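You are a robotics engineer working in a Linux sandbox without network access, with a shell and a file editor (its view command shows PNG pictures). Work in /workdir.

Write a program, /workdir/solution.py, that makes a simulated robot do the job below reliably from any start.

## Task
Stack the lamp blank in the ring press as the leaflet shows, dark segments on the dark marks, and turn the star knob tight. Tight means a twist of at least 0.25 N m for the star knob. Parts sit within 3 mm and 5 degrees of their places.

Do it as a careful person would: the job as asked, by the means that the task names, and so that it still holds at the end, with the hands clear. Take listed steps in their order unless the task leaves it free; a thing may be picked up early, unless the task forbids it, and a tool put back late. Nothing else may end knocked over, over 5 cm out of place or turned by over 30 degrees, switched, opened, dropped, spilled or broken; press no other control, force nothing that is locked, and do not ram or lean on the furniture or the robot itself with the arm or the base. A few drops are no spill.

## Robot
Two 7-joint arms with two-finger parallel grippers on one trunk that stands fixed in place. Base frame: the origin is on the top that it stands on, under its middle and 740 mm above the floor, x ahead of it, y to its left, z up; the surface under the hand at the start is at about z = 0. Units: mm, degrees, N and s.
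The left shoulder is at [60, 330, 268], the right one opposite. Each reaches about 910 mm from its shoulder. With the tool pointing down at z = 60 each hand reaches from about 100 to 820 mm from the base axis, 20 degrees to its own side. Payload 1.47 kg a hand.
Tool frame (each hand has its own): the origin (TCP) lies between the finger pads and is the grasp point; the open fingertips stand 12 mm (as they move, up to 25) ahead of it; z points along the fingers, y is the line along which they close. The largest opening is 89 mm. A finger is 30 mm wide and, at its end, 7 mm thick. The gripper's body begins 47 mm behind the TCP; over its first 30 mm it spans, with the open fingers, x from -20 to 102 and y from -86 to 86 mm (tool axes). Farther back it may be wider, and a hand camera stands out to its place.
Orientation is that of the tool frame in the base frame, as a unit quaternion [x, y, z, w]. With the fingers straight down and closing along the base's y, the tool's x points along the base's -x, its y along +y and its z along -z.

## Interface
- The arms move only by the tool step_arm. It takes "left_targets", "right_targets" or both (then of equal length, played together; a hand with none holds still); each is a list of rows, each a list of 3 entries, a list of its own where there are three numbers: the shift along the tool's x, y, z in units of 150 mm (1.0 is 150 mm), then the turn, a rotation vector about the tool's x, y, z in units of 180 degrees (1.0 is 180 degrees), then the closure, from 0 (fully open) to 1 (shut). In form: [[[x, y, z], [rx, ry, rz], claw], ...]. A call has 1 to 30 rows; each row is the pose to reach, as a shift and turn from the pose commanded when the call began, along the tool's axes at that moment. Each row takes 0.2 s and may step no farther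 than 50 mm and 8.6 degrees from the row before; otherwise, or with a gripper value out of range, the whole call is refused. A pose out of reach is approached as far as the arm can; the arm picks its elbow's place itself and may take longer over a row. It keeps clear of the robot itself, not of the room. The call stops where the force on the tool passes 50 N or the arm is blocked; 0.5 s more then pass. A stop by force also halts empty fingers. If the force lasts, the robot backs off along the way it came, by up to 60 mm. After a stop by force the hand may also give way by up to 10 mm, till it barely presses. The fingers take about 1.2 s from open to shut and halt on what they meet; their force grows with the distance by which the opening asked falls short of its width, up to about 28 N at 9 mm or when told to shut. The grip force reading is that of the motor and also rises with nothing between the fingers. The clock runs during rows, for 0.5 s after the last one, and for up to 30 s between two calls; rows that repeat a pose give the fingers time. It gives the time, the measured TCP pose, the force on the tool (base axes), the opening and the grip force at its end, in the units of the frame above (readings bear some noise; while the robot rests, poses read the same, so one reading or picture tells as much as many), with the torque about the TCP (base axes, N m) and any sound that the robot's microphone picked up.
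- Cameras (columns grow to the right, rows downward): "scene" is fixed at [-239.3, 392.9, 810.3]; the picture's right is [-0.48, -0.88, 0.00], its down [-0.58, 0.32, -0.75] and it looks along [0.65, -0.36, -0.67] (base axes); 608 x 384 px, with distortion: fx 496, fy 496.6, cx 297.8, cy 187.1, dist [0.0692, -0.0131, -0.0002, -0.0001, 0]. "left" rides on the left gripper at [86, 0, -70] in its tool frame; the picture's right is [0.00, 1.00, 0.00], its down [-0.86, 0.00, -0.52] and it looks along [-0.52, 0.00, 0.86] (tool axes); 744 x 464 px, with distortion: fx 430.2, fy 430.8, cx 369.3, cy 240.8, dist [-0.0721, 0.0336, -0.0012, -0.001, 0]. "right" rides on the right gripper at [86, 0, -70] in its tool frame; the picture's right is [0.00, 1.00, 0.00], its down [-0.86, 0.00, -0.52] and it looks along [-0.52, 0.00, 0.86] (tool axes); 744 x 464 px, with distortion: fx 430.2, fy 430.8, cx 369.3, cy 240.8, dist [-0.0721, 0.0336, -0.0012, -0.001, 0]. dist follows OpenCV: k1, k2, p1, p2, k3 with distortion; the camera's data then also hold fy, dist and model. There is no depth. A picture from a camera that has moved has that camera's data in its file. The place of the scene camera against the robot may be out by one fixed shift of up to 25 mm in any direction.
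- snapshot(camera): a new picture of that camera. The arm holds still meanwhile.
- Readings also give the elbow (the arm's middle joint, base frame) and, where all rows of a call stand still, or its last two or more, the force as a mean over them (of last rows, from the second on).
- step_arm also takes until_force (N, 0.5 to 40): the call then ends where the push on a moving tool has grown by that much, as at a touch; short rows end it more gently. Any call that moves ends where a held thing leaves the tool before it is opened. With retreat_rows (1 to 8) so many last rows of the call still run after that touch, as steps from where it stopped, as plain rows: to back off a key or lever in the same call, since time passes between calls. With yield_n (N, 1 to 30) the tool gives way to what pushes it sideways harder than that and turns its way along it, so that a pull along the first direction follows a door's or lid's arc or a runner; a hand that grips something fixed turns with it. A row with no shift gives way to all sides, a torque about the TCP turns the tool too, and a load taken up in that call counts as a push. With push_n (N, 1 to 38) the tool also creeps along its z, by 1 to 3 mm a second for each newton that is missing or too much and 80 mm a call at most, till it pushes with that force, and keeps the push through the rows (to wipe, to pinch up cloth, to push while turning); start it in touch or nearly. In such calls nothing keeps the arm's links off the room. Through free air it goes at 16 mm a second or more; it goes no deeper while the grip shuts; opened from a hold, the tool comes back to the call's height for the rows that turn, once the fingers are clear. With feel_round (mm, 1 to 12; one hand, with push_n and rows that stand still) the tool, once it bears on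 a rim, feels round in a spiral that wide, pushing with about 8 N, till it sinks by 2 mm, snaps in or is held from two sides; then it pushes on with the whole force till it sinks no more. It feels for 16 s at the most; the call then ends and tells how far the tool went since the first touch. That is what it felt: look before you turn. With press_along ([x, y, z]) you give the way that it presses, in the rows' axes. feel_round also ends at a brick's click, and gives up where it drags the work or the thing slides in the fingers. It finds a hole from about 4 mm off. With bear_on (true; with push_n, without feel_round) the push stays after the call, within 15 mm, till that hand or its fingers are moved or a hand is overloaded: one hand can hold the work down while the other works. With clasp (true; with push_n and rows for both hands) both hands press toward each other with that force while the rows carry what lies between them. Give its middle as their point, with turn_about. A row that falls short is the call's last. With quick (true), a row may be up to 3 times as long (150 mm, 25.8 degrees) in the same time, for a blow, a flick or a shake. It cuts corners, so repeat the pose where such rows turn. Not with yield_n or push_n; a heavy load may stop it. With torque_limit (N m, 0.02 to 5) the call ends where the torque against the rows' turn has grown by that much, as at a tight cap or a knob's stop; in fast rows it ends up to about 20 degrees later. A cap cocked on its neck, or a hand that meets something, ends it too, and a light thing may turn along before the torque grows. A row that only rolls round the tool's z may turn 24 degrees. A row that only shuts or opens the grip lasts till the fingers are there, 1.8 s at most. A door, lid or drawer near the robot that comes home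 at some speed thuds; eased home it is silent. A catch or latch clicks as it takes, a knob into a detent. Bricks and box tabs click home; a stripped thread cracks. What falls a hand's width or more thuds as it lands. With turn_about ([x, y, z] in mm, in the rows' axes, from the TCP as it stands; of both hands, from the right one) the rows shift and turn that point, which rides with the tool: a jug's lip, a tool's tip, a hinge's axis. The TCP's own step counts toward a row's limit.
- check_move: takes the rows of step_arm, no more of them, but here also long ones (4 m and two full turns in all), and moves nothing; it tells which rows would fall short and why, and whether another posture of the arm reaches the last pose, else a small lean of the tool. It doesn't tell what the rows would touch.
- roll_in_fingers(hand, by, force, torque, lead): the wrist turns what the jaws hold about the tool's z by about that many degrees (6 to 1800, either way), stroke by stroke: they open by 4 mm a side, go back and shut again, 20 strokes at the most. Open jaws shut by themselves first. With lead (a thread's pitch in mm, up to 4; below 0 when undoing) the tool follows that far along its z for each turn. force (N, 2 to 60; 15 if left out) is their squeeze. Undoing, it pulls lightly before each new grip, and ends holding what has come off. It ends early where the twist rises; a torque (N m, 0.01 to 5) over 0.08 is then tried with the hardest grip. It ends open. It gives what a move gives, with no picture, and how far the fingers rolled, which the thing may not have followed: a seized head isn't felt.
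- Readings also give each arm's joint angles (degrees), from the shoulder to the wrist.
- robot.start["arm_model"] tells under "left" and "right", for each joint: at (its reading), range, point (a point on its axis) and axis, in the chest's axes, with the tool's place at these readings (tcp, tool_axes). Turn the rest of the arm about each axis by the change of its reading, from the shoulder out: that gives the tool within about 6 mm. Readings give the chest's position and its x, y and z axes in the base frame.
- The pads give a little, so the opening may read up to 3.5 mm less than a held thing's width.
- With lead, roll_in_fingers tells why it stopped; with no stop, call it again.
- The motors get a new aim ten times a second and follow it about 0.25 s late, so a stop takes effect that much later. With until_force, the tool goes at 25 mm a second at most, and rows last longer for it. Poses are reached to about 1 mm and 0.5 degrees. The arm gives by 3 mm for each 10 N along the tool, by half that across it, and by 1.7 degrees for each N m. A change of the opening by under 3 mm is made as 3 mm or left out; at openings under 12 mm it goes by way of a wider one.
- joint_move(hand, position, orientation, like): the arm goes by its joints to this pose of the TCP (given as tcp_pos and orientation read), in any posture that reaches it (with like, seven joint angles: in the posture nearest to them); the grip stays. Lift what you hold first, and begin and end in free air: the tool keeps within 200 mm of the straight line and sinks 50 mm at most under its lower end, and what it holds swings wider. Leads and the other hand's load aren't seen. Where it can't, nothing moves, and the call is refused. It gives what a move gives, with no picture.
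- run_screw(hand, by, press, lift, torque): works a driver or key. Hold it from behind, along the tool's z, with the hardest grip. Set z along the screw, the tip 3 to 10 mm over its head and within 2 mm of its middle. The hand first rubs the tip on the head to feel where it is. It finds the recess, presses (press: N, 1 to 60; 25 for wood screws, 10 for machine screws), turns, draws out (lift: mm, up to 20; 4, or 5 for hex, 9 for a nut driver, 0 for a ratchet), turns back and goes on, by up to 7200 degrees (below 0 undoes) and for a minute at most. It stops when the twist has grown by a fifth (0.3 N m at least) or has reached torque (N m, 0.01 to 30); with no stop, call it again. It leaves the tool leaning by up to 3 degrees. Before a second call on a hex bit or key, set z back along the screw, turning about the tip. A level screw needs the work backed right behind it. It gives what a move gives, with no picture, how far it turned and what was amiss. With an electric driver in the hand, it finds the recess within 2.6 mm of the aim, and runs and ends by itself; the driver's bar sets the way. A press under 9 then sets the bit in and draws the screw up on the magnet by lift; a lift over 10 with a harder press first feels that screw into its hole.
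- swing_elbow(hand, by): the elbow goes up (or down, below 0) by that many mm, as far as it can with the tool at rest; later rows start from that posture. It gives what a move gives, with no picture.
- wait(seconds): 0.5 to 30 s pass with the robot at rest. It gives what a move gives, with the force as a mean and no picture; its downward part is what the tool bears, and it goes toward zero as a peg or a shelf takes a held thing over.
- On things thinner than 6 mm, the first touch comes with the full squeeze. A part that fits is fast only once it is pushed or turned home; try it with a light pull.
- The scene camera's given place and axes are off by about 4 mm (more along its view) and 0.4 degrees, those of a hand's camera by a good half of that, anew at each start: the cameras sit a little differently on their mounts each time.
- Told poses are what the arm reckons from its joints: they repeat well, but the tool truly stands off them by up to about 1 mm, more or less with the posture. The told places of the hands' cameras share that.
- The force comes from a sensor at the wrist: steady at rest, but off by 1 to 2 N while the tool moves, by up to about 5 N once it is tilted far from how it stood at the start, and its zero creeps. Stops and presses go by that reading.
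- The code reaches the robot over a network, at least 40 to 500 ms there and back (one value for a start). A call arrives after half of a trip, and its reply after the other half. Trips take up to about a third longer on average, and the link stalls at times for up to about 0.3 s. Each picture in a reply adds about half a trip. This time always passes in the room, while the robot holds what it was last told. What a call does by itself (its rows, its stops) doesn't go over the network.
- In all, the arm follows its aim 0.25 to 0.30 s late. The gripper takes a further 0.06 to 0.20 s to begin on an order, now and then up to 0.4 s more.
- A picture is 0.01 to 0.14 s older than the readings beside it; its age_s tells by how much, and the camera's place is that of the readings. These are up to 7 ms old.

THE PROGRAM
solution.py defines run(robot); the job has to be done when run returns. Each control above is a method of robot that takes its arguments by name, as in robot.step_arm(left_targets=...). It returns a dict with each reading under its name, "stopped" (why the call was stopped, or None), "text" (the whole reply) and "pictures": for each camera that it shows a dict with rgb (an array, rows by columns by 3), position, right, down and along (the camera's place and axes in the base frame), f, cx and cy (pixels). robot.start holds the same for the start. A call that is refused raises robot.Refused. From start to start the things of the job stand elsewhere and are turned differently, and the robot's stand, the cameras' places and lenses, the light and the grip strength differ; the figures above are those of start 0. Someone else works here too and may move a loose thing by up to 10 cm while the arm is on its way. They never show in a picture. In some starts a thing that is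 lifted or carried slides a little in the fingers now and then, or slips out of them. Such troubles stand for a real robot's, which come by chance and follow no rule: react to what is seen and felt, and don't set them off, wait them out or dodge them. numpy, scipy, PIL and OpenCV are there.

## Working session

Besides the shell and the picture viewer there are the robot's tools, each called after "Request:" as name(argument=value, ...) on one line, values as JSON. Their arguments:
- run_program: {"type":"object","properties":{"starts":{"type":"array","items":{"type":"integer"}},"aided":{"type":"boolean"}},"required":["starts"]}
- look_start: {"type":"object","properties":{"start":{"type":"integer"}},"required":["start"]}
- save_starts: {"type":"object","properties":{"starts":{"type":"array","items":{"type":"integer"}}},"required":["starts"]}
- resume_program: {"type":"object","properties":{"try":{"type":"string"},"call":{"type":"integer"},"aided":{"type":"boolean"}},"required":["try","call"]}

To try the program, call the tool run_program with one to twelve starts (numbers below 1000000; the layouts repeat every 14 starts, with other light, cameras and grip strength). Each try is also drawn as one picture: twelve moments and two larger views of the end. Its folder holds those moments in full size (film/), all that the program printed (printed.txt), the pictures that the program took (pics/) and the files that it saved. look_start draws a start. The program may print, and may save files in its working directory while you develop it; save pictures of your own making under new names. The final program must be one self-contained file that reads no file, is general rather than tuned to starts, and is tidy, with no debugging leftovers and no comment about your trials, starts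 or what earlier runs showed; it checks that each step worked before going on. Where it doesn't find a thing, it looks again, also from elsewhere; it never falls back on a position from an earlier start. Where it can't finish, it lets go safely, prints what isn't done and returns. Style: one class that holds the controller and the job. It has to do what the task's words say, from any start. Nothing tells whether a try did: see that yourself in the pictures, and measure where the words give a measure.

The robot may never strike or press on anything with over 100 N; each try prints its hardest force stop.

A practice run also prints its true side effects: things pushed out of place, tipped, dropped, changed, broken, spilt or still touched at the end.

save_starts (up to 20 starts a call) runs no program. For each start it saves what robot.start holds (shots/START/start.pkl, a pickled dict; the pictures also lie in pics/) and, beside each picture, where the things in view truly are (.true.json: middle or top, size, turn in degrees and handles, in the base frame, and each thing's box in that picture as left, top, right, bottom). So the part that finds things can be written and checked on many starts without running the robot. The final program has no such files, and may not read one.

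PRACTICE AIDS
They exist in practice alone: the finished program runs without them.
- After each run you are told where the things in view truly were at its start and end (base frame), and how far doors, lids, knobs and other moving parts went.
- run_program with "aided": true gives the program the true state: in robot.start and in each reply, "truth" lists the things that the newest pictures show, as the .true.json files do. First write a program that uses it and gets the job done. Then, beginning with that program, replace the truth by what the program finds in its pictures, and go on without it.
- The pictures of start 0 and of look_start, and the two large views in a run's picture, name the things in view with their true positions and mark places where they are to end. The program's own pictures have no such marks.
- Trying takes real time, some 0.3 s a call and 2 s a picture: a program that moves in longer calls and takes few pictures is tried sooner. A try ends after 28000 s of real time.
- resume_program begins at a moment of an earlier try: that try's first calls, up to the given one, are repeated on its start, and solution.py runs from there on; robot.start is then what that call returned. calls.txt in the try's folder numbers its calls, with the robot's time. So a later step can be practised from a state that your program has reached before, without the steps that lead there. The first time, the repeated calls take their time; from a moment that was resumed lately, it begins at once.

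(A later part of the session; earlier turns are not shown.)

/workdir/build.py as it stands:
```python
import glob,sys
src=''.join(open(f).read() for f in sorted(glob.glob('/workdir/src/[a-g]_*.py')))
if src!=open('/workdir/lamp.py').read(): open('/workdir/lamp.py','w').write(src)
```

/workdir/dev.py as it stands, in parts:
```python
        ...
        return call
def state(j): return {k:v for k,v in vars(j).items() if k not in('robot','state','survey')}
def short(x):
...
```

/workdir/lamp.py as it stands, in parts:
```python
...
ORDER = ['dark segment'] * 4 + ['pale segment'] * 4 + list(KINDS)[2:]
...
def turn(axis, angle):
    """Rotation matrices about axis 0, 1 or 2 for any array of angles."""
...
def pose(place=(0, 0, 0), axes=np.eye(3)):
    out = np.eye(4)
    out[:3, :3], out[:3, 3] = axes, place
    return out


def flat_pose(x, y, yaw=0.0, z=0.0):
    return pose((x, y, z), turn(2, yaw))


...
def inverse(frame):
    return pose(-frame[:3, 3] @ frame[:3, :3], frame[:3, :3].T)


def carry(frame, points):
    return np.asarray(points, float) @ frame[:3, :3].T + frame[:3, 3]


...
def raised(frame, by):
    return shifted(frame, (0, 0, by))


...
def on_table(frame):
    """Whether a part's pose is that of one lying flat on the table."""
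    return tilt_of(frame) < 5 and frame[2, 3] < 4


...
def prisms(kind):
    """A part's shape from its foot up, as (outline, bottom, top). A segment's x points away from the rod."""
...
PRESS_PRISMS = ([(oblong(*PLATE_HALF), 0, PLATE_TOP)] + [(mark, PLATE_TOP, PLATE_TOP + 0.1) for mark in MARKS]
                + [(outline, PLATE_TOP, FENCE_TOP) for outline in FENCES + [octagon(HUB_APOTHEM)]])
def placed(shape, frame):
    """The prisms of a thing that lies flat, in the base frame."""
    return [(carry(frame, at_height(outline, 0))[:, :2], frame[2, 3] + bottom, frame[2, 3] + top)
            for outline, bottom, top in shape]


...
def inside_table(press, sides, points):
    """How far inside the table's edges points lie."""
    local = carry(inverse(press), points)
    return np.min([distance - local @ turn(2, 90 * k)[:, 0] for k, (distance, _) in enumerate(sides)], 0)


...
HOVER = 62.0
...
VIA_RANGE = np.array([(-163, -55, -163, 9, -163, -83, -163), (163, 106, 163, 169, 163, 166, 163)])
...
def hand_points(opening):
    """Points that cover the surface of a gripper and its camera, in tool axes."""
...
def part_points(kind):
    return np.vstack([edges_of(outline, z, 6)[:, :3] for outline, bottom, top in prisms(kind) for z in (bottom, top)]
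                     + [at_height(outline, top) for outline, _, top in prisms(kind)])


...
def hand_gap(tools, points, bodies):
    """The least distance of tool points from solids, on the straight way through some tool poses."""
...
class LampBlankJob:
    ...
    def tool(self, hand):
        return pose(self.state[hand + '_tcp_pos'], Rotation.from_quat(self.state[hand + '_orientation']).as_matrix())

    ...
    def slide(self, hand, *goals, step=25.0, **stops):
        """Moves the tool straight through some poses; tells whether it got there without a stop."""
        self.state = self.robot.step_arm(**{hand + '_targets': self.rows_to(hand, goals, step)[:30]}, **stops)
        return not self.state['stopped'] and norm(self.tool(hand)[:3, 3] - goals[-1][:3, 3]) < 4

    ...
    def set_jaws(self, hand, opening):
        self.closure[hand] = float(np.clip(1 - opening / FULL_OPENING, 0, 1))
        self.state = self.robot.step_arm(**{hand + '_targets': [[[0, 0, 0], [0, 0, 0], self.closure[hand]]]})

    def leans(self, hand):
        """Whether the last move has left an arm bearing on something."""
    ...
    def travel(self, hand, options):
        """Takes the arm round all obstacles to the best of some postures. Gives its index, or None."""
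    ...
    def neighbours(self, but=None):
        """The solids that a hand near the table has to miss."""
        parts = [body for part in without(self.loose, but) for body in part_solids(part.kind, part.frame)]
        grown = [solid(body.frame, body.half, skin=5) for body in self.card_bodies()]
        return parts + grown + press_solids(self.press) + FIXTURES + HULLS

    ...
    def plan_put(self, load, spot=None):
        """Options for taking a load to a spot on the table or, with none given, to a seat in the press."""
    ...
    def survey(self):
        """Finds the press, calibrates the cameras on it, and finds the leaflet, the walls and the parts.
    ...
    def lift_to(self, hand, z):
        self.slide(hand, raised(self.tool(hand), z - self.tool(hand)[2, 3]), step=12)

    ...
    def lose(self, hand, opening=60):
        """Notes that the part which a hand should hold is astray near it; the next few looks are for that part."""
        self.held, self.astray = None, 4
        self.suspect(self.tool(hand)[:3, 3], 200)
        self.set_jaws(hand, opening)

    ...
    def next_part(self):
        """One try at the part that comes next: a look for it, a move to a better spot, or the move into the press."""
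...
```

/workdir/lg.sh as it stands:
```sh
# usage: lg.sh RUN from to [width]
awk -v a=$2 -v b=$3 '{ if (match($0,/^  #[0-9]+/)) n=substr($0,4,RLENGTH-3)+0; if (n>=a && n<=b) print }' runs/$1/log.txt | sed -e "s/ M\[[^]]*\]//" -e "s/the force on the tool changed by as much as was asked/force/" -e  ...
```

```bash
cd /workdir && cat conf.json && python3 ev.py 041; bash lg.sh 041_start99 0 600 200 | grep -v "joint [lr]" | head -70
```

```text
{"state":"/workdir/runs/039_start99/states/541.pkl"}
041_start99 s13#0 fetch; s13#556 pick-FAIL; s13#556 search; s13#568 ex:star knob(264.2,77.9,30.3 y152.3 t179.4) [22s]; s13#568 fetch; s13#588 search; s13#601 ex:star knob(450.9,58.8,27.0 y20.1 t90.6) [21s]; s13#601 fetch; s13#612 slid(0,-0,3deg); s13#644 feel[0.1,-0.7,-0.1]; s13#644 screw_on-FAIL; s13#646 near-16idx256; s13#647 slid(-1,-8,4deg); s13#648 near-16idx148; s13#677 feel[-0.1,-0.4,-0.2]; s13#677 screw_on-FAIL; s13#680 slid(2,-7,4deg); s13#710 feel[0.0,-0.1,-0.2]; s13#710 screw_on-FAIL; s13#713 slid(1,0,3deg); s13#717 feel[0.9,-0.3,0.2]; s13#717 screw_on-FAIL; s13#724 feel[-0.1,-0.6,-0.2]; s13#724 screw_on-FAIL; s13#753 feel[-0.5,-0.3,0.0]; s13#753 screw_on-FAIL; s13#760 feel[0.1,0.6,-0.1]; s13#760 screw_on-FAIL; s13#763 slid(1,0,3deg); s13#767 feel[1.1,-0.3,0.1]; s13#767 screw_on-FAIL; s13#796 feel[0.1,-0.6,0.0]; s13#796 screw_on-FAIL; s13#803 feel[0.4,-0.1,-0.1]; s13#803 screw_on-FAIL; s13#806 slid(3,-0,5deg); s13#812 feel[0.1,-0.4,-0.1]; s13#812 screw_on-FAIL; s13#837 slid(-3,5,0deg); s13#867 feel[0.4,0.3,0.0]; s13#867 screw_on-FAIL; s13#869 near-16idx256; s13#874 feel[-0.3,0.5,-0.1]; s13#874 near-11idx148; s13#874 screw_on-FAIL; s13#875 near-11idx148; s13#881 feel[0.0,-0.5,0.1]; s13#881 near-10idx148; s13#881 screw_on-FAIL; s13#882 near-10idx148; s13#888 slid(-0,0,3deg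); s13#892 END stack 13 real 2441s
=== state 541 stack 13 loose 1 unseen 485
 plan -> plan[right star knob(118.1,215.5,30.3 y-153.8 t179.3) lean150 w56.0 play18 c386 spot(360.0,120.0,0.0 y0.0)]
pick(plan[right star knob(118.1,215.5,30.3 y-153.8 t179.3) lean150 w56.0 play18 c386 spot(360.0,120.0,0.0 y0.0)]) real856
  #542 t1032 step_ r 1  p[ 63.6 161.1 168.6] F[ 0.4 -0.8  0. ] op73.6 g0.2  
  #551 look right by pick
  #552 t1046 step_ r 1  p[119.8 211.7  68.8] F[ 0.5 -1.5 -0.3] op73.6 g0.0  
  #553 t1049 step_ r 11 {uf6} p[119.7 210.9  28.2] F[ 0.7 -0.6  0.3] op73.6 g0.1  
  #554 t1051 step_ r 1  p[119.4 211.   28.6] F[-0.5 -1.2  1.4] op0.0 g20.3  
 suspect[[119.4 211.   28.6] 200] -> None
  #555 t1053 step_ r 1  p[120.1 211.1  28.3] F[ 0.5 -0.7 -0.2] op74.0 g0.1  
 lose[right 74.00] -> None
  #556 t1055 step_ r 6  p[119.7 211.   90.6] F[ 0.7 -0.9  0. ] op74.0 g0.0  
 pick -> False [20s]
=== state 556 stack 13 loose 0 unseen 769
search(star knob) real876
  #559 look right by look_from
 find_stray star knob views1 score 0.38 (248.2,90.0,6.6 y49.2 t37.3) c [257.   87.7  18.5] true [264.0, 78.0, 15.0] yaw-88 tilt180
  #563 look right by look_from
 find_stray star knob views2 score 0.51 (263.6,78.1,30.3 y-88.0 t179.4) c [263.6  78.   15.3] true [264.0, 78.0, 15.0] yaw-88 tilt180
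  #568 look left by look_from
 find_stray star knob views3 score 0.48 (264.2,77.9,30.3 y152.3 t179.4) c [264.2  77.8  15.3] true [264.0, 78.0, 15.0] yaw-88 tilt180
 examine[star knob [view]] -> star knob(264.2,77.9,30.3 y152.3 t179.4) [22s]
 note[star knob(264.2,77.9,30.3 y152.3 t179.4)] -> None
 search -> None [29s]
=== state 568 stack 13 loose 1 unseen 405
 plan -> plan[right star knob(264.2,77.9,30.3 y152.3 t179.4) lean150 w56.0 play18 c353 spot(450.0,60.0,0.0 y0.0)]
pick(plan[right star knob(264.2,77.9,30.3 y152.3 t179.4) lean150 w56.0 play18 c353 spot(450.0,60.0,0.0 y0.0)]) real907
  #569 t1085 step_ r 1  p[ 464.2 -302.8  291.8] F[ 0.3 -1.  -0.2] op74.0 g0.2  
  #574 look right by pick
  #575 t1094 step_ r 1  p[268.5  82.   68.8] F[ 0.4 -0.9  0.1] op74.0 g0.1  
  #576 t1097 step_ r 11 {uf6} p[267.8  79.8  28.5] F[ 0.5 -0.7  0.2] op74.0 g0.0  
  #577 t1099 step_ r 1  p[267.8  80.   28.8] F[ 0.6 -0.9  0.4] op55.6 g27.6  
  #578 t1100 step_ r 6  p[268.   81.   90.6] F[ 0.7 -1.2 -0.4] op55.6 g27.5  
  #579 look right by check_hold
 pick -> True [19s]
 carry_to[(450.0,60.0,0.0 y0.0)] -> [(450.0,60.0,88.7 y-131.7 t87.0) (450.0,60.0,26.7 y-131.7 t87.0)] [8s]
  #583 look right by check_hold
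  #584 t1110 step_ r 14 {uf8.0} p[450.6  58.9  40.8] F[ 0.7 -0.9 -0.3] op55.6 g27.6  
  #585 t1112 step_ r 23 {uf4.0} p[451.4  59.5  31.1] F[ 0.4 -0.8  0.4] op55.6 g28.0 STOP stopped in row 12: force 
 touch_down[right (451.0,59.0,30.1 y-40.2 t116.8)] -> 1.01 [7s]
  #586 t1114 step_ r 1  p[450.6  58.7  31.1] F[ 0.1 -0.7  0.1] op68.3 g0.1  
  #587 t1116 step_ r 6  p[451.   58.8  93.1] F[ 0.7 -1.1 -0.8] op68.3 g0.0  
 suspect[[451.   58.8  93.1] 200] -> None
  #588 t1117 step_ r 1  p[451.1  59.   93.2] F[ 0.2 -0.9 -0.5] op60.4 g0.1  
 lose[right] -> None
=== state 588 stack 13 loose 0 unseen 828
search(star knob) real945
  #592 look right by look_from
 find_stray star knob views1 score 0.53 (477.8,54.9,38.0 y56.9 t157.4) c [474.2  50.4  24.1] true [463.0, 50.0, 28.0] yaw-129 tilt90
  #596 look right by look_from
 find_stray star knob views2 score 0.51 (451.0,58.9,26.9 y-129.2 t90.3) c [462.6  49.4  26.8] true [463.0, 50.0, 28.0] yaw-129 tilt90
```

View /workdir/runs/041_start99/film.png

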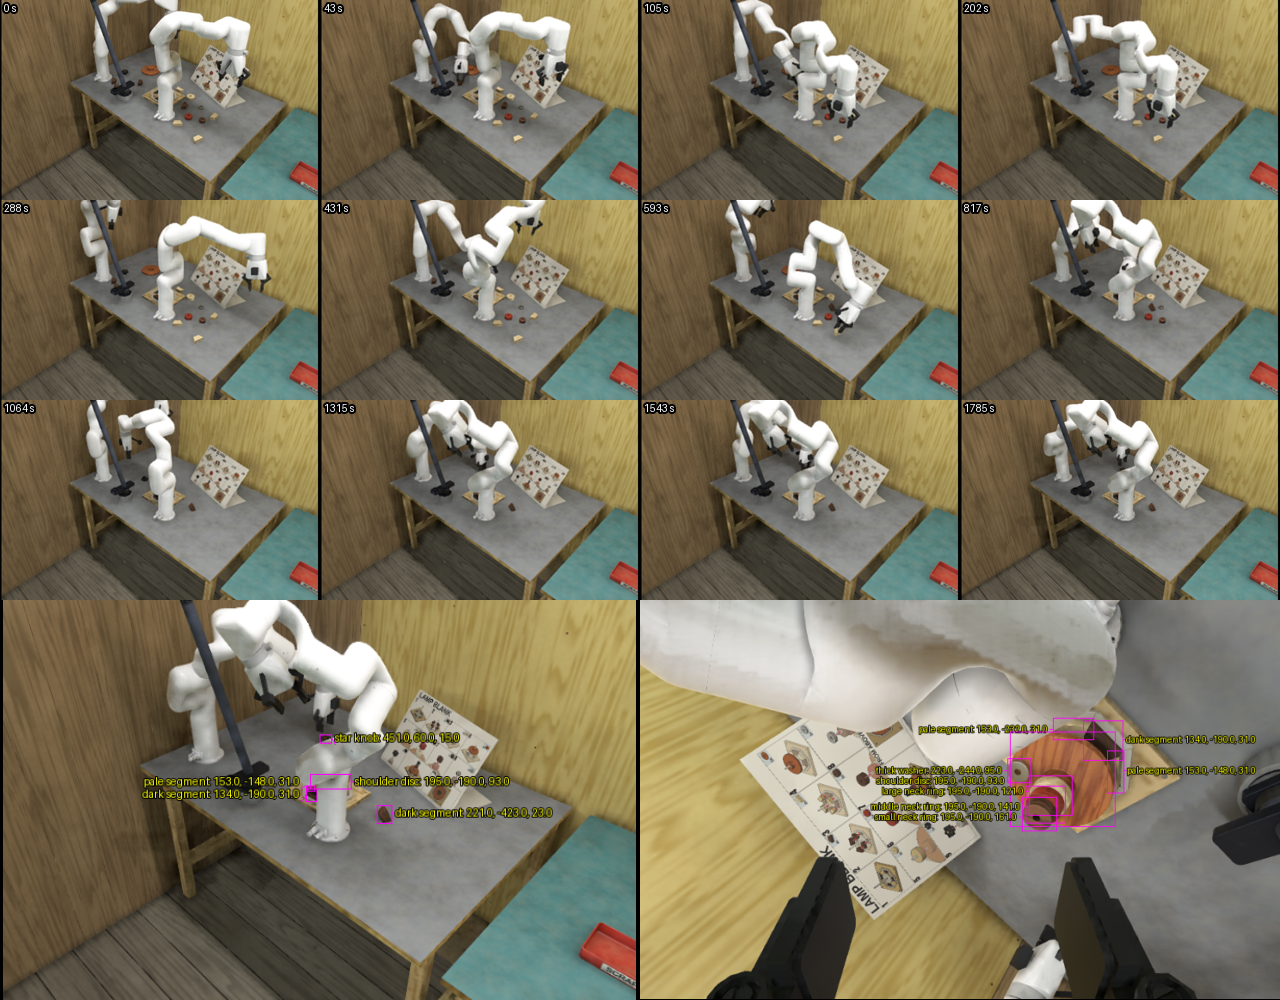

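```bash
cd /workdir
cat > s8.py <<'E'
# repeated drops of one kind from a height, recovered until it is ready to go in
j.survey(); kind=CONF['kind']; r=np.random.default_rng(int(abs(j.press[0,3]*100))); count=[0]
j.missing=lambda: [kind]+[k for k in ORDER if k!=kind]
j.stack=[Record(kind='washer',frame=raised(j.press,140))] if kind=='star knob' else []
j.stack_bodies=lambda: []
j.blocks=lambda: placed(PRESS_PRISMS,j.press)+[b for p in j.loose if on_table(p.frame) for b in placed(prisms(p.kind),p.frame)]
def put_in():
    s=j; held=s.held; h=held.hand; count[0]+=1; log('READY',count[0])
    if count[0]>CONF.get('n',3): return
    for _ in range(60):
        a=r.uniform(0,6.28); xy=s.press[:2,3]+r.uniform(170,300)*np.array([np.cos(a),np.sin(a)])
        tilt=r.uniform(55,110); b=r.uniform(0,360)
        rest=pose(axes=turn(2,b)@turn(0,tilt)@turn(2,-b)); rest=raised(rest,-carry(rest,part_points(held.kind))[:,2].min())
        sp=flat_pose(*xy,r.uniform(0,360),r.uniform(40,80))
        if hand_gap([raised(sp,-sp[2,3])@rest],part_points(held.kind),s.neighbours())<25 or inside_table(s.press,s.sides,sp[:3,3])<150: continue
        was=held.rest; s.held=Record(**{**vars(held),'rest':rest}); o=s.plan_put(s.held,sp)
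        if not o or o.cost.min()>120 or min(carry(w[-1]@inverse(held.frame),hand_points(held.width+20))[:,2].min() for w in o.ways)<10: s.held=held; continue
        s.held=None; i=s.travel(h,o); s.held=held
        if i is None: continue
        s.slide(h,o.ways[o.index[i]][-1]@inverse(held.frame),step=12,until_force=6); log('CHAOS drop',held.kind,fmt(sp@rest))
        s.set_jaws(h,held.width+25); s.lift_to(h,s.tool(h)[2,3]+HOVER); s.lose(h); return
j.put_in=put_in
last=0
for it in range(45):
    if count[0]>CONF.get('n',3): break
    j.next_part()
E
echo '{"script":"/workdir/s8.py","kind":"star knob","n":3,"stuck":99}' > conf.json; python3 build.py
```

```text
(no output)
```

Request:
run_program(starts=[99,66,76,77,83], aided=true)

```text
start 99: the program ran to its end; ended at 16 s after 14 calls; force stops 0; side effects: none; picture: runs/042_start99/film.png
truly, at the start (base frame, mm): dark segment middle [213.0, -369.0, 13.0], turned -159.0 degrees; pale segment middle [40.0, -450.0, 13.0], turned -45.0 degrees; dark segment middle [200.0, 58.0, 13.0], turned -143.0 degrees; pale segment middle [332.0, -221.0, 13.0], turned 87.0 degrees; dark segment middle [31.0, 140.0, 13.0], turned 45.0 degrees; pale segment middle [254.0, -578.0, 13.0], turned -174.0 degrees; dark segment middle [75.0, 220.0, 13.0], turned -138.0 degrees; pale segment middle [16.0, -622.0, 13.0], turned -16.0 degrees; shoulder disc middle [399.0, 143.0, 18.0], turned 142.0 degrees; large neck ring middle [324.0, -332.0, 10.0], turned 177.0 degrees; middle neck ring middle [142.0, -457.0, 10.0], turned 176.0 degrees; small neck ring middle [177.0, -542.0, 10.0], turned 127.0 degrees; thick washer middle [287.0, -453.0, 5.0], turned 175.0 degrees; star knob middle [217.0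, 257.0, 15.0], turned 67.0 degrees
truly, at the end (base frame, mm): dark segment middle [213.0, -369.0, 13.0], turned -159.0 degrees; pale segment middle [40.0, -450.0, 13.0], turned -45.0 degrees; dark segment middle [200.0, 58.0, 13.0], turned -143.0 degrees; pale segment middle [332.0, -221.0, 13.0], turned 87.0 degrees; dark segment middle [31.0, 140.0, 13.0], turned 45.0 degrees; pale segment middle [254.0, -578.0, 13.0], turned -174.0 degrees; dark segment middle [75.0, 220.0, 13.0], turned -138.0 degrees; pale segment middle [16.0, -622.0, 13.0], turned -16.0 degrees; shoulder disc middle [399.0, 143.0, 18.0], turned 142.0 degrees; large neck ring middle [324.0, -332.0, 10.0], turned 177.0 degrees; middle neck ring middle [142.0, -457.0, 10.0], turned 176.0 degrees; small neck ring middle [177.0, -542.0, 10.0], turned 127.0 degrees; thick washer middle [287.0, -453.0, 5.0], turned 175.0 degrees; star knob middle [217.0, 257.0, 15.0], turned 67.0 degrees
                      ~~~~~~~~~~~^^^^^^^^^^^^^^^^^^^^^^^^^^^^^^^^^^^^^^^^^^^^^^^^^^^
_pickle.PicklingError: Can't pickle <function <lambda> at 0x7fbfe223bb00>: attribute lookup <lambda> on dev failed

stack 1 real 44

start 66: the program ran to its end; ended at 17 s after 14 calls; force stops 0; side effects: none; picture: runs/042_start66/film.png
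truly, at the start (base frame, mm): dark segment middle [455.0, -147.0, 13.0], turned 38.0 degrees; pale segment middle [534.0, 195.0, 13.0], turned -22.0 degrees; dark segment middle [627.0, 199.0, 13.0], turned -109.0 degrees; pale segment middle [285.0, 130.0, 13.0], turned -56.0 degrees; dark segment middle [866.0, 66.0, 13.0], turned 1.0 degrees; pale segment middle [132.0, 197.0, 13.0], turned 33.0 degrees; dark segment middle [874.0, 164.0, 13.0], turned -111.0 degrees; pale segment middle [384.0, 235.0, 13.0], turned 116.0 degrees; shoulder disc middle [678.0, -73.0, 18.0], turned -50.0 degrees; large neck ring middle [293.0, -81.0, 10.0], turned 101.0 degrees; middle neck ring middle [260.0, 35.0, 10.0], turned 111.0 degrees; small neck ring middle [187.0, 39.0, 10.0], turned 167.0 degrees; thick washer middle [92.0, 66.0, 5.0], turned 22.0 degrees; star knob middle [653.0, 110.0, 15.0], turned -133.0 degrees; leaflet middle [450.0, -338.0, 133.0], turned -174.0 degrees
truly, at the end (base frame, mm): dark segment middle [455.0, -147.0, 13.0], turned 38.0 degrees; pale segment middle [534.0, 195.0, 13.0], turned -22.0 degrees; dark segment middle [627.0, 199.0, 13.0], turned -109.0 degrees; pale segment middle [285.0, 130.0, 13.0], turned -56.0 degrees; dark segment middle [866.0, 66.0, 13.0], turned 1.0 degrees; pale segment middle [132.0, 197.0, 13.0], turned 33.0 degrees; dark segment middle [874.0, 164.0, 13.0], turned -111.0 degrees; pale segment middle [384.0, 235.0, 13.0], turned 116.0 degrees; shoulder disc middle [678.0, -73.0, 18.0], turned -50.0 degrees; large neck ring middle [293.0, -81.0, 10.0], turned 101.0 degrees; middle neck ring middle [260.0, 35.0, 10.0], turned 111.0 degrees; small neck ring middle [187.0, 39.0, 10.0], turned 167.0 degrees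; thick washer middle [92.0, 66.0, 5.0], turned 22.0 degrees; star knob middle [653.0, 110.0, 15.0], turned -133.0 degrees; leaflet middle [450.0, -338.0, 133.0], turned -174.0 degrees
                      ~~~~~~~~~~~^^^^^^^^^^^^^^^^^^^^^^^^^^^^^^^^^^^^^^^^^^^^^^^^^^^
_pickle.PicklingError: Can't pickle <function <lambda> at 0x7fe47093fb00>: attribute lookup <lambda> on dev failed

stack 1 real 42

start 76: the program ran to its end; ended at 17 s after 14 calls; force stops 0; side effects: none; picture: runs/042_start76/film.png
truly, at the start (base frame, mm): dark segment middle [277.0, 650.0, 13.0], turned 168.0 degrees; pale segment middle [479.0, -157.0, 13.0], turned 133.0 degrees; dark segment middle [509.0, 218.0, 13.0], turned -169.0 degrees; pale segment middle [220.0, 17.0, 13.0], turned 34.0 degrees; dark segment middle [224.0, 387.0, 13.0], turned 2.0 degrees; pale segment middle [169.0, -217.0, 13.0], turned 118.0 degrees; dark segment middle [108.0, 626.0, 13.0], turned -12.0 degrees; pale segment middle [462.0, 146.0, 13.0], turned -14.0 degrees; shoulder disc middle [435.0, 499.0, 18.0], turned 86.0 degrees; large neck ring middle [379.0, -37.0, 10.0], turned -97.0 degrees; middle neck ring middle [512.0, 61.0, 10.0], turned -42.0 degrees; small neck ring middle [217.0, -135.0, 10.0], turned 17.0 degrees; thick washer middle [307.0, -166.0, 5.0], turned 79.0 degrees; leaflet middle [682.0, 167.0, 133.0], turned -90.0 degrees
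truly, at the end (base frame, mm): dark segment middle [277.0, 650.0, 13.0], turned 168.0 degrees; pale segment middle [479.0, -157.0, 13.0], turned 133.0 degrees; dark segment middle [509.0, 218.0, 13.0], turned -169.0 degrees; pale segment middle [220.0, 17.0, 13.0], turned 34.0 degrees; dark segment middle [224.0, 387.0, 13.0], turned 2.0 degrees; pale segment middle [169.0, -217.0, 13.0], turned 118.0 degrees; dark segment middle [108.0, 626.0, 13.0], turned -12.0 degrees; pale segment middle [462.0, 146.0, 13.0], turned -14.0 degrees; shoulder disc middle [435.0, 499.0, 18.0], turned 86.0 degrees; large neck ring middle [379.0, -37.0, 10.0], turned -97.0 degrees; middle neck ring middle [512.0, 61.0, 10.0], turned -42.0 degrees; small neck ring middle [217.0, -135.0, 10.0], turned 17.0 degrees; thick washer middle [307.0, -166.0, 5.0], turned 79.0 degrees; leaflet middle [682.0, 167.0, 133.0], turned -90.0 degrees
                      ~~~~~~~~~~~^^^^^^^^^^^^^^^^^^^^^^^^^^^^^^^^^^^^^^^^^^^^^^^^^^^
_pickle.PicklingError: Can't pickle <function <lambda> at 0x7f68b883bb00>: attribute lookup <lambda> on dev failed

stack 1 real 41

start 77: the program ran to its end; ended at 16 s after 14 calls; force stops 0; side effects: none; picture: runs/042_start77/film.png
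truly, at the start (base frame, mm): dark segment middle [261.0, -73.0, 13.0], turned -93.0 degrees; pale segment middle [705.0, -105.0, 13.0], turned -110.0 degrees; dark segment middle [190.0, -182.0, 13.0], turned -33.0 degrees; pale segment middle [745.0, -336.0, 13.0], turned -76.0 degrees; dark segment middle [29.0, -227.0, 13.0], turned 7.0 degrees; pale segment middle [621.0, -79.0, 13.0], turned 111.0 degrees; dark segment middle [401.0, -313.0, 13.0], turned 147.0 degrees; pale segment middle [783.0, -83.0, 13.0], turned 76.0 degrees; shoulder disc middle [223.0, 141.0, 18.0], turned -91.0 degrees; large neck ring middle [623.0, 50.0, 10.0], turned -14.0 degrees; middle neck ring middle [380.0, 106.0, 10.0], turned 9.0 degrees; small neck ring middle [784.0, 66.0, 10.0], turned 29.0 degrees; thick washer middle [691.0, -227.0, 5.0], turned 2.0 degrees; star knob middle [135.0, 1.0, 15.0], turned 67.0 degrees; leaflet middle [614.0, 271.0, 133.0], turned 0.0 degrees
truly, at the end (base frame, mm): dark segment middle [261.0, -73.0, 13.0], turned -93.0 degrees; pale segment middle [705.0, -105.0, 13.0], turned -110.0 degrees; dark segment middle [190.0, -182.0, 13.0], turned -33.0 degrees; pale segment middle [745.0, -336.0, 13.0], turned -76.0 degrees; dark segment middle [29.0, -227.0, 13.0], turned 7.0 degrees; pale segment middle [621.0, -79.0, 13.0], turned 111.0 degrees; dark segment middle [401.0, -313.0, 13.0], turned 147.0 degrees; pale segment middle [783.0, -83.0, 13.0], turned 76.0 degrees; shoulder disc middle [223.0, 141.0, 18.0], turned -91.0 degrees; large neck ring middle [623.0, 50.0, 10.0], turned -14.0 degrees; middle neck ring middle [380.0, 106.0, 10.0], turned 9.0 degrees; small neck ring middle [784.0, 66.0, 10.0], turned 29.0 degrees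; thick washer middle [691.0, -227.0, 5.0], turned 2.0 degrees; star knob middle [135.0, 1.0, 15.0], turned 67.0 degrees; leaflet middle [614.0, 271.0, 133.0], turned 0.0 degrees
                      ~~~~~~~~~~~^^^^^^^^^^^^^^^^^^^^^^^^^^^^^^^^^^^^^^^^^^^^^^^^^^^
_pickle.PicklingError: Can't pickle <function <lambda> at 0x7f5186343b00>: attribute lookup <lambda> on dev failed

stack 1 real 35

start 83: the program ran to its end; ended at 18 s after 14 calls; force stops 0; side effects: none; picture: runs/042_start83/film.png
truly, at the start (base frame, mm): dark segment middle [656.0, 79.0, 13.0], turned 160.0 degrees; pale segment middle [192.0, -129.0, 13.0], turned -95.0 degrees; dark segment middle [796.0, 254.0, 13.0], turned -111.0 degrees; pale segment middle [485.0, 246.0, 13.0], turned 11.0 degrees; dark segment middle [787.0, 157.0, 13.0], turned 99.0 degrees; pale segment middle [90.0, -124.0, 13.0], turned 98.0 degrees; dark segment middle [651.0, 302.0, 13.0], turned -53.0 degrees; pale segment middle [248.0, 281.0, 13.0], turned -65.0 degrees; shoulder disc middle [650.0, -91.0, 18.0], turned 180.0 degrees; large neck ring middle [355.0, -119.0, 10.0], turned 1.0 degrees; middle neck ring middle [249.0, -54.0, 10.0], turned 176.0 degrees; small neck ring middle [246.0, 156.0, 10.0], turned -75.0 degrees; thick washer middle [204.0, 89.0, 5.0], turned 165.0 degrees; star knob middle [807.0, 66.0, 15.0], turned -105.0 degrees; leaflet middle [402.0, -308.0, 133.0], turned -179.0 degrees
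truly, at the end (base frame, mm): dark segment middle [656.0, 79.0, 13.0], turned 160.0 degrees; pale segment middle [192.0, -129.0, 13.0], turned -95.0 degrees; dark segment middle [796.0, 254.0, 13.0], turned -111.0 degrees; pale segment middle [485.0, 246.0, 13.0], turned 11.0 degrees; dark segment middle [787.0, 157.0, 13.0], turned 99.0 degrees; pale segment middle [90.0, -124.0, 13.0], turned 98.0 degrees; dark segment middle [651.0, 302.0, 13.0], turned -53.0 degrees; pale segment middle [248.0, 281.0, 13.0], turned -65.0 degrees; shoulder disc middle [650.0, -91.0, 18.0], turned 180.0 degrees; large neck ring middle [355.0, -119.0, 10.0], turned 1.0 degrees; middle neck ring middle [249.0, -54.0, 10.0], turned 176.0 degrees; small neck ring middle [246.0, 156.0, 10.0], turned -75.0 degrees; thick washer middle [204.0, 89.0, 5.0], turned 165.0 degrees; star knob middle [807.0, 66.0, 15.0], turned -105.0 degrees; leaflet middle [402.0, -308.0, 133.0], turned -179.0 degrees
                      ~~~~~~~~~~~^^^^^^^^^^^^^^^^^^^^^^^^^^^^^^^^^^^^^^^^^^^^^^^^^^^
_pickle.PicklingError: Can't pickle <function <lambda> at 0x7f1757743b00>: attribute lookup <lambda> on dev failed

stack 1 real 44
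```

```bash
cd /workdir && sed -i "s/def state(j): return {k:v for k,v in vars(j).items() if k not in('robot','state','survey')}/def state(j): return {k:v for k,v in vars(j).items() if k not in('robot','state','survey') and not callable(v)}/" dev.py && grep -n "def state" dev.py; nproc; free -g | head -2
```

```text
42:def state(j): return {k:v for k,v in vars(j).items() if k not in('robot','state','survey') and not callable(v)}
2
               total        used        free      shared  buff/cache   available
Mem:               3           0           3           0           0           3
```

Request:
run_program(starts=[99,66,77,83], aided=true)

```text
start 99: the program ran to its end; ended at 506 s after 254 calls; force stops 0; side effects: none; picture: runs/043_start99/film.png
truly, at the start (base frame, mm): dark segment middle [213.0, -369.0, 13.0], turned -159.0 degrees; pale segment middle [40.0, -450.0, 13.0], turned -45.0 degrees; dark segment middle [200.0, 58.0, 13.0], turned -143.0 degrees; pale segment middle [332.0, -221.0, 13.0], turned 87.0 degrees; dark segment middle [31.0, 140.0, 13.0], turned 45.0 degrees; pale segment middle [254.0, -578.0, 13.0], turned -174.0 degrees; dark segment middle [75.0, 220.0, 13.0], turned -138.0 degrees; pale segment middle [16.0, -622.0, 13.0], turned -16.0 degrees; shoulder disc middle [399.0, 143.0, 18.0], turned 142.0 degrees; large neck ring middle [324.0, -332.0, 10.0], turned 177.0 degrees; middle neck ring middle [142.0, -457.0, 10.0], turned 176.0 degrees; small neck ring middle [177.0, -542.0, 10.0], turned 127.0 degrees; thick washer middle [287.0, -453.0, 5.0], turned 175.0 degrees; star knob middle [217.0, 257.0, 15.0], turned 67.0 degrees
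truly, at the end (base frame, mm): dark segment middle [213.0, -369.0, 13.0], turned -159.0 degrees; pale segment middle [40.0, -450.0, 13.0], turned -45.0 degrees; dark segment middle [194.0, 52.0, 13.0], turned -147.0 degrees; pale segment middle [332.0, -221.0, 13.0], turned 87.0 degrees; dark segment middle [31.0, 140.0, 13.0], turned 45.0 degrees; pale segment middle [254.0, -578.0, 13.0], turned -174.0 degrees; dark segment middle [75.0, 220.0, 13.0], turned -138.0 degrees; pale segment middle [16.0, -622.0, 13.0], turned -16.0 degrees; shoulder disc middle [399.0, 143.0, 18.0], turned 142.0 degrees; large neck ring middle [323.0, -331.0, 10.0], turned 175.0 degrees; middle neck ring middle [142.0, -457.0, 10.0], turned 176.0 degrees; small neck ring middle [177.0, -542.0, 10.0], turned 127.0 degrees; thick washer middle [285.0, -456.0, 5.0], turned 175.0 degrees; star knob middle [450.0, -60.0, 15.0], turned 160.0 degrees; leaflet middle [543.0, -403.0, 133.0], turned -110.0 degrees
stack 1 real 530

start 66: the program ran to its end; ended at 555 s after 267 calls; force stops 0; side effects: none; picture: runs/043_start66/film.png
truly, at the start (base frame, mm): dark segment middle [455.0, -147.0, 13.0], turned 38.0 degrees; pale segment middle [534.0, 195.0, 13.0], turned -22.0 degrees; dark segment middle [627.0, 199.0, 13.0], turned -109.0 degrees; pale segment middle [285.0, 130.0, 13.0], turned -56.0 degrees; dark segment middle [866.0, 66.0, 13.0], turned 1.0 degrees; pale segment middle [132.0, 197.0, 13.0], turned 33.0 degrees; dark segment middle [874.0, 164.0, 13.0], turned -111.0 degrees; pale segment middle [384.0, 235.0, 13.0], turned 116.0 degrees; shoulder disc middle [678.0, -73.0, 18.0], turned -50.0 degrees; large neck ring middle [293.0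, -81.0, 10.0], turned 101.0 degrees; middle neck ring middle [260.0, 35.0, 10.0], turned 111.0 degrees; small neck ring middle [187.0, 39.0, 10.0], turned 167.0 degrees; thick washer middle [92.0, 66.0, 5.0], turned 22.0 degrees; star knob middle [653.0, 110.0, 15.0], turned -133.0 degrees; leaflet middle [450.0, -338.0, 133.0], turned -174.0 degrees
truly, at the end (base frame, mm): dark segment middle [455.0, -147.0, 13.0], turned 38.0 degrees; pale segment middle [534.0, 195.0, 13.0], turned -22.0 degrees; dark segment middle [627.0, 199.0, 13.0], turned -109.0 degrees; pale segment middle [285.0, 130.0, 13.0], turned -56.0 degrees; dark segment middle [866.0, 66.0, 13.0], turned 1.0 degrees; pale segment middle [132.0, 197.0, 13.0], turned 33.0 degrees; dark segment middle [874.0, 164.0, 13.0], turned -111.0 degrees; pale segment middle [384.0, 235.0, 13.0], turned 116.0 degrees; shoulder disc middle [678.0, -73.0, 18.0], turned -50.0 degrees; middle neck ring middle [260.0, 35.0, 10.0], turned 111.0 degrees; small neck ring middle [187.0, 39.0, 10.0], turned 167.0 degrees; thick washer middle [92.0, 66.0, 5.0], turned 22.0 degrees; star knob middle [-29.0, 150.0, 15.0], turned -100.0 degrees
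stack 1 real 607

start 77: the program ran to its end; ended at 230 s after 123 calls; force stops 0; side effects: none; picture: runs/043_start77/film.png
truly, at the start (base frame, mm): dark segment middle [261.0, -73.0, 13.0], turned -93.0 degrees; pale segment middle [705.0, -105.0, 13.0], turned -110.0 degrees; dark segment middle [190.0, -182.0, 13.0], turned -33.0 degrees; pale segment middle [745.0, -336.0, 13.0], turned -76.0 degrees; dark segment middle [29.0, -227.0, 13.0], turned 7.0 degrees; pale segment middle [621.0, -79.0, 13.0], turned 111.0 degrees; dark segment middle [401.0, -313.0, 13.0], turned 147.0 degrees; pale segment middle [783.0, -83.0, 13.0], turned 76.0 degrees; shoulder disc middle [223.0, 141.0, 18.0], turned -91.0 degrees; large neck ring middle [623.0, 50.0, 10.0], turned -14.0 degrees; middle neck ring middle [380.0, 106.0, 10.0], turned 9.0 degrees; small neck ring middle [784.0, 66.0, 10.0], turned 29.0 degrees; thick washer middle [691.0, -227.0, 5.0], turned 2.0 degrees; star knob middle [135.0, 1.0, 15.0], turned 67.0 degrees; leaflet middle [614.0, 271.0, 133.0], turned 0.0 degrees
truly, at the end (base frame, mm): dark segment middle [261.0, -73.0, 13.0], turned -93.0 degrees; pale segment middle [705.0, -105.0, 13.0], turned -110.0 degrees; dark segment middle [188.0, -179.0, 13.0], turned -34.0 degrees; pale segment middle [745.0, -336.0, 13.0], turned -76.0 degrees; dark segment middle [29.0, -227.0, 13.0], turned 7.0 degrees; pale segment middle [621.0, -79.0, 13.0], turned 111.0 degrees; dark segment middle [401.0, -313.0, 13.0], turned 147.0 degrees; pale segment middle [783.0, -83.0, 13.0], turned 76.0 degrees; shoulder disc middle [223.0, 141.0, 18.0], turned -91.0 degrees; large neck ring middle [623.0, 50.0,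 10.0], turned -14.0 degrees; middle neck ring middle [380.0, 106.0, 10.0], turned 9.0 degrees; small neck ring middle [784.0, 66.0, 10.0], turned 29.0 degrees; thick washer middle [691.0, -227.0, 5.0], turned 2.0 degrees; star knob middle [149.0, -60.0, 15.0], turned -161.0 degrees
stack 1 real 249

start 83: the program ran to its end; ended at 240 s after 114 calls; force stops 0; side effects: none; picture: runs/043_start83/film.png
truly, at the start (base frame, mm): dark segment middle [656.0, 79.0, 13.0], turned 160.0 degrees; pale segment middle [192.0, -129.0, 13.0], turned -95.0 degrees; dark segment middle [796.0, 254.0, 13.0], turned -111.0 degrees; pale segment middle [485.0, 246.0, 13.0], turned 11.0 degrees; dark segment middle [787.0, 157.0, 13.0], turned 99.0 degrees; pale segment middle [90.0, -124.0, 13.0], turned 98.0 degrees; dark segment middle [651.0, 302.0, 13.0], turned -53.0 degrees; pale segment middle [248.0, 281.0, 13.0], turned -65.0 degrees; shoulder disc middle [650.0, -91.0, 18.0], turned 180.0 degrees; large neck ring middle [355.0, -119.0, 10.0], turned 1.0 degrees; middle neck ring middle [249.0, -54.0, 10.0], turned 176.0 degrees; small neck ring middle [246.0, 156.0, 10.0], turned -75.0 degrees; thick washer middle [204.0, 89.0, 5.0], turned 165.0 degrees; star knob middle [807.0, 66.0, 15.0], turned -105.0 degrees; leaflet middle [402.0, -308.0, 133.0], turned -179.0 degrees
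truly, at the end (base frame, mm): dark segment middle [656.0, 79.0, 13.0], turned 160.0 degrees; pale segment middle [192.0, -129.0, 13.0], turned -95.0 degrees; dark segment middle [796.0, 254.0, 13.0], turned -111.0 degrees; pale segment middle [485.0, 246.0, 13.0], turned 11.0 degrees; dark segment middle [787.0, 157.0, 13.0], turned 99.0 degrees; pale segment middle [90.0, -124.0, 13.0], turned 98.0 degrees; dark segment middle [651.0, 302.0, 13.0], turned -53.0 degrees; pale segment middle [248.0, 281.0, 13.0], turned -65.0 degrees; shoulder disc middle [650.0, -91.0, 18.0], turned 180.0 degrees; large neck ring middle [355.0, -119.0, 10.0], turned 1.0 degrees; middle neck ring middle [249.0, -54.0, 10.0], turned 176.0 degrees; small neck ring middle [211.0, 165.0, 10.0], turned -88.0 degrees; thick washer middle [204.0, 89.0, 5.0], turned 165.0 degrees; star knob middle [-30.0, 150.0, 15.0], turned -60.0 degrees
stack 1 real 267
```

```bash
cd /workdir && for r in runs/043*; do echo "$r: $(grep -E '^READY|^CHAOS|^ examine|^pick|^ pick.*False|^END|Traceback|TRAVEL|leant' $r/log.txt | sed -E 's/^ examine.*-> (star knob)?/ex/; s/^pick.* lean(-?[0-9]+) .*spot(None)?.*/L\1\2/; s/^CHAOS.*/DROP/; s/^ pick.*/PICKFAIL/; s/\([-0-9.,]* y[-0-9.]* / /; s/\[[0-9]+s\]//' | tr '\n' ' ')"; done
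```

```text
runs/043_start66: L0None READY 1 DROP ex t179.4)  L150 ex t91.9)  L63 L0None READY 2 L0None READY 3 DROP exNone  exNone  exNone exNone   TRAVEL FAILED right exNone    #183 t394 joint r  dq24 p[-32.1 -35.1 607.6] F[ 0.7 -0.3 -0.6] M[ 3. 12. -2.] op88.8 g0.1 STOP stopped (right hand): the arm was blocked (upper arm on something outside) the right upper arm leant on something, up to 119 N | hardest press of base, trunk or arm so far: 94 N | stops so far: 1 | stopped (right hand): the arm was blocked (upper arm on something outside); the commanded pose is now the measured one exNone  exNone  ex t41.6)  L56 L0None READY 4 END stack 1 real 607s 
runs/043_start77: L38 L0None READY 1 L0None READY 2 L0None READY 3 DROP ex t41.8)  L38 L0None READY 4 END stack 1 real 249s 
runs/043_start83: L38 L0None READY 1 L0None READY 2 DROP ex t2.7)  L0None READY 3 L0None READY 4 END stack 1 real 267s 
runs/043_start99: L0None PICKFAIL ex t42.5)  L38 L0None READY 1 DROP ex t40.0)  L38 L0None PICKFAIL ex t40.7)  L38 L0None READY 2 L0None READY 3 DROP ex t179.5)  L150 exNone  ex t89.6)  L77 L0None READY 4 END stack 1 real 530s 
```

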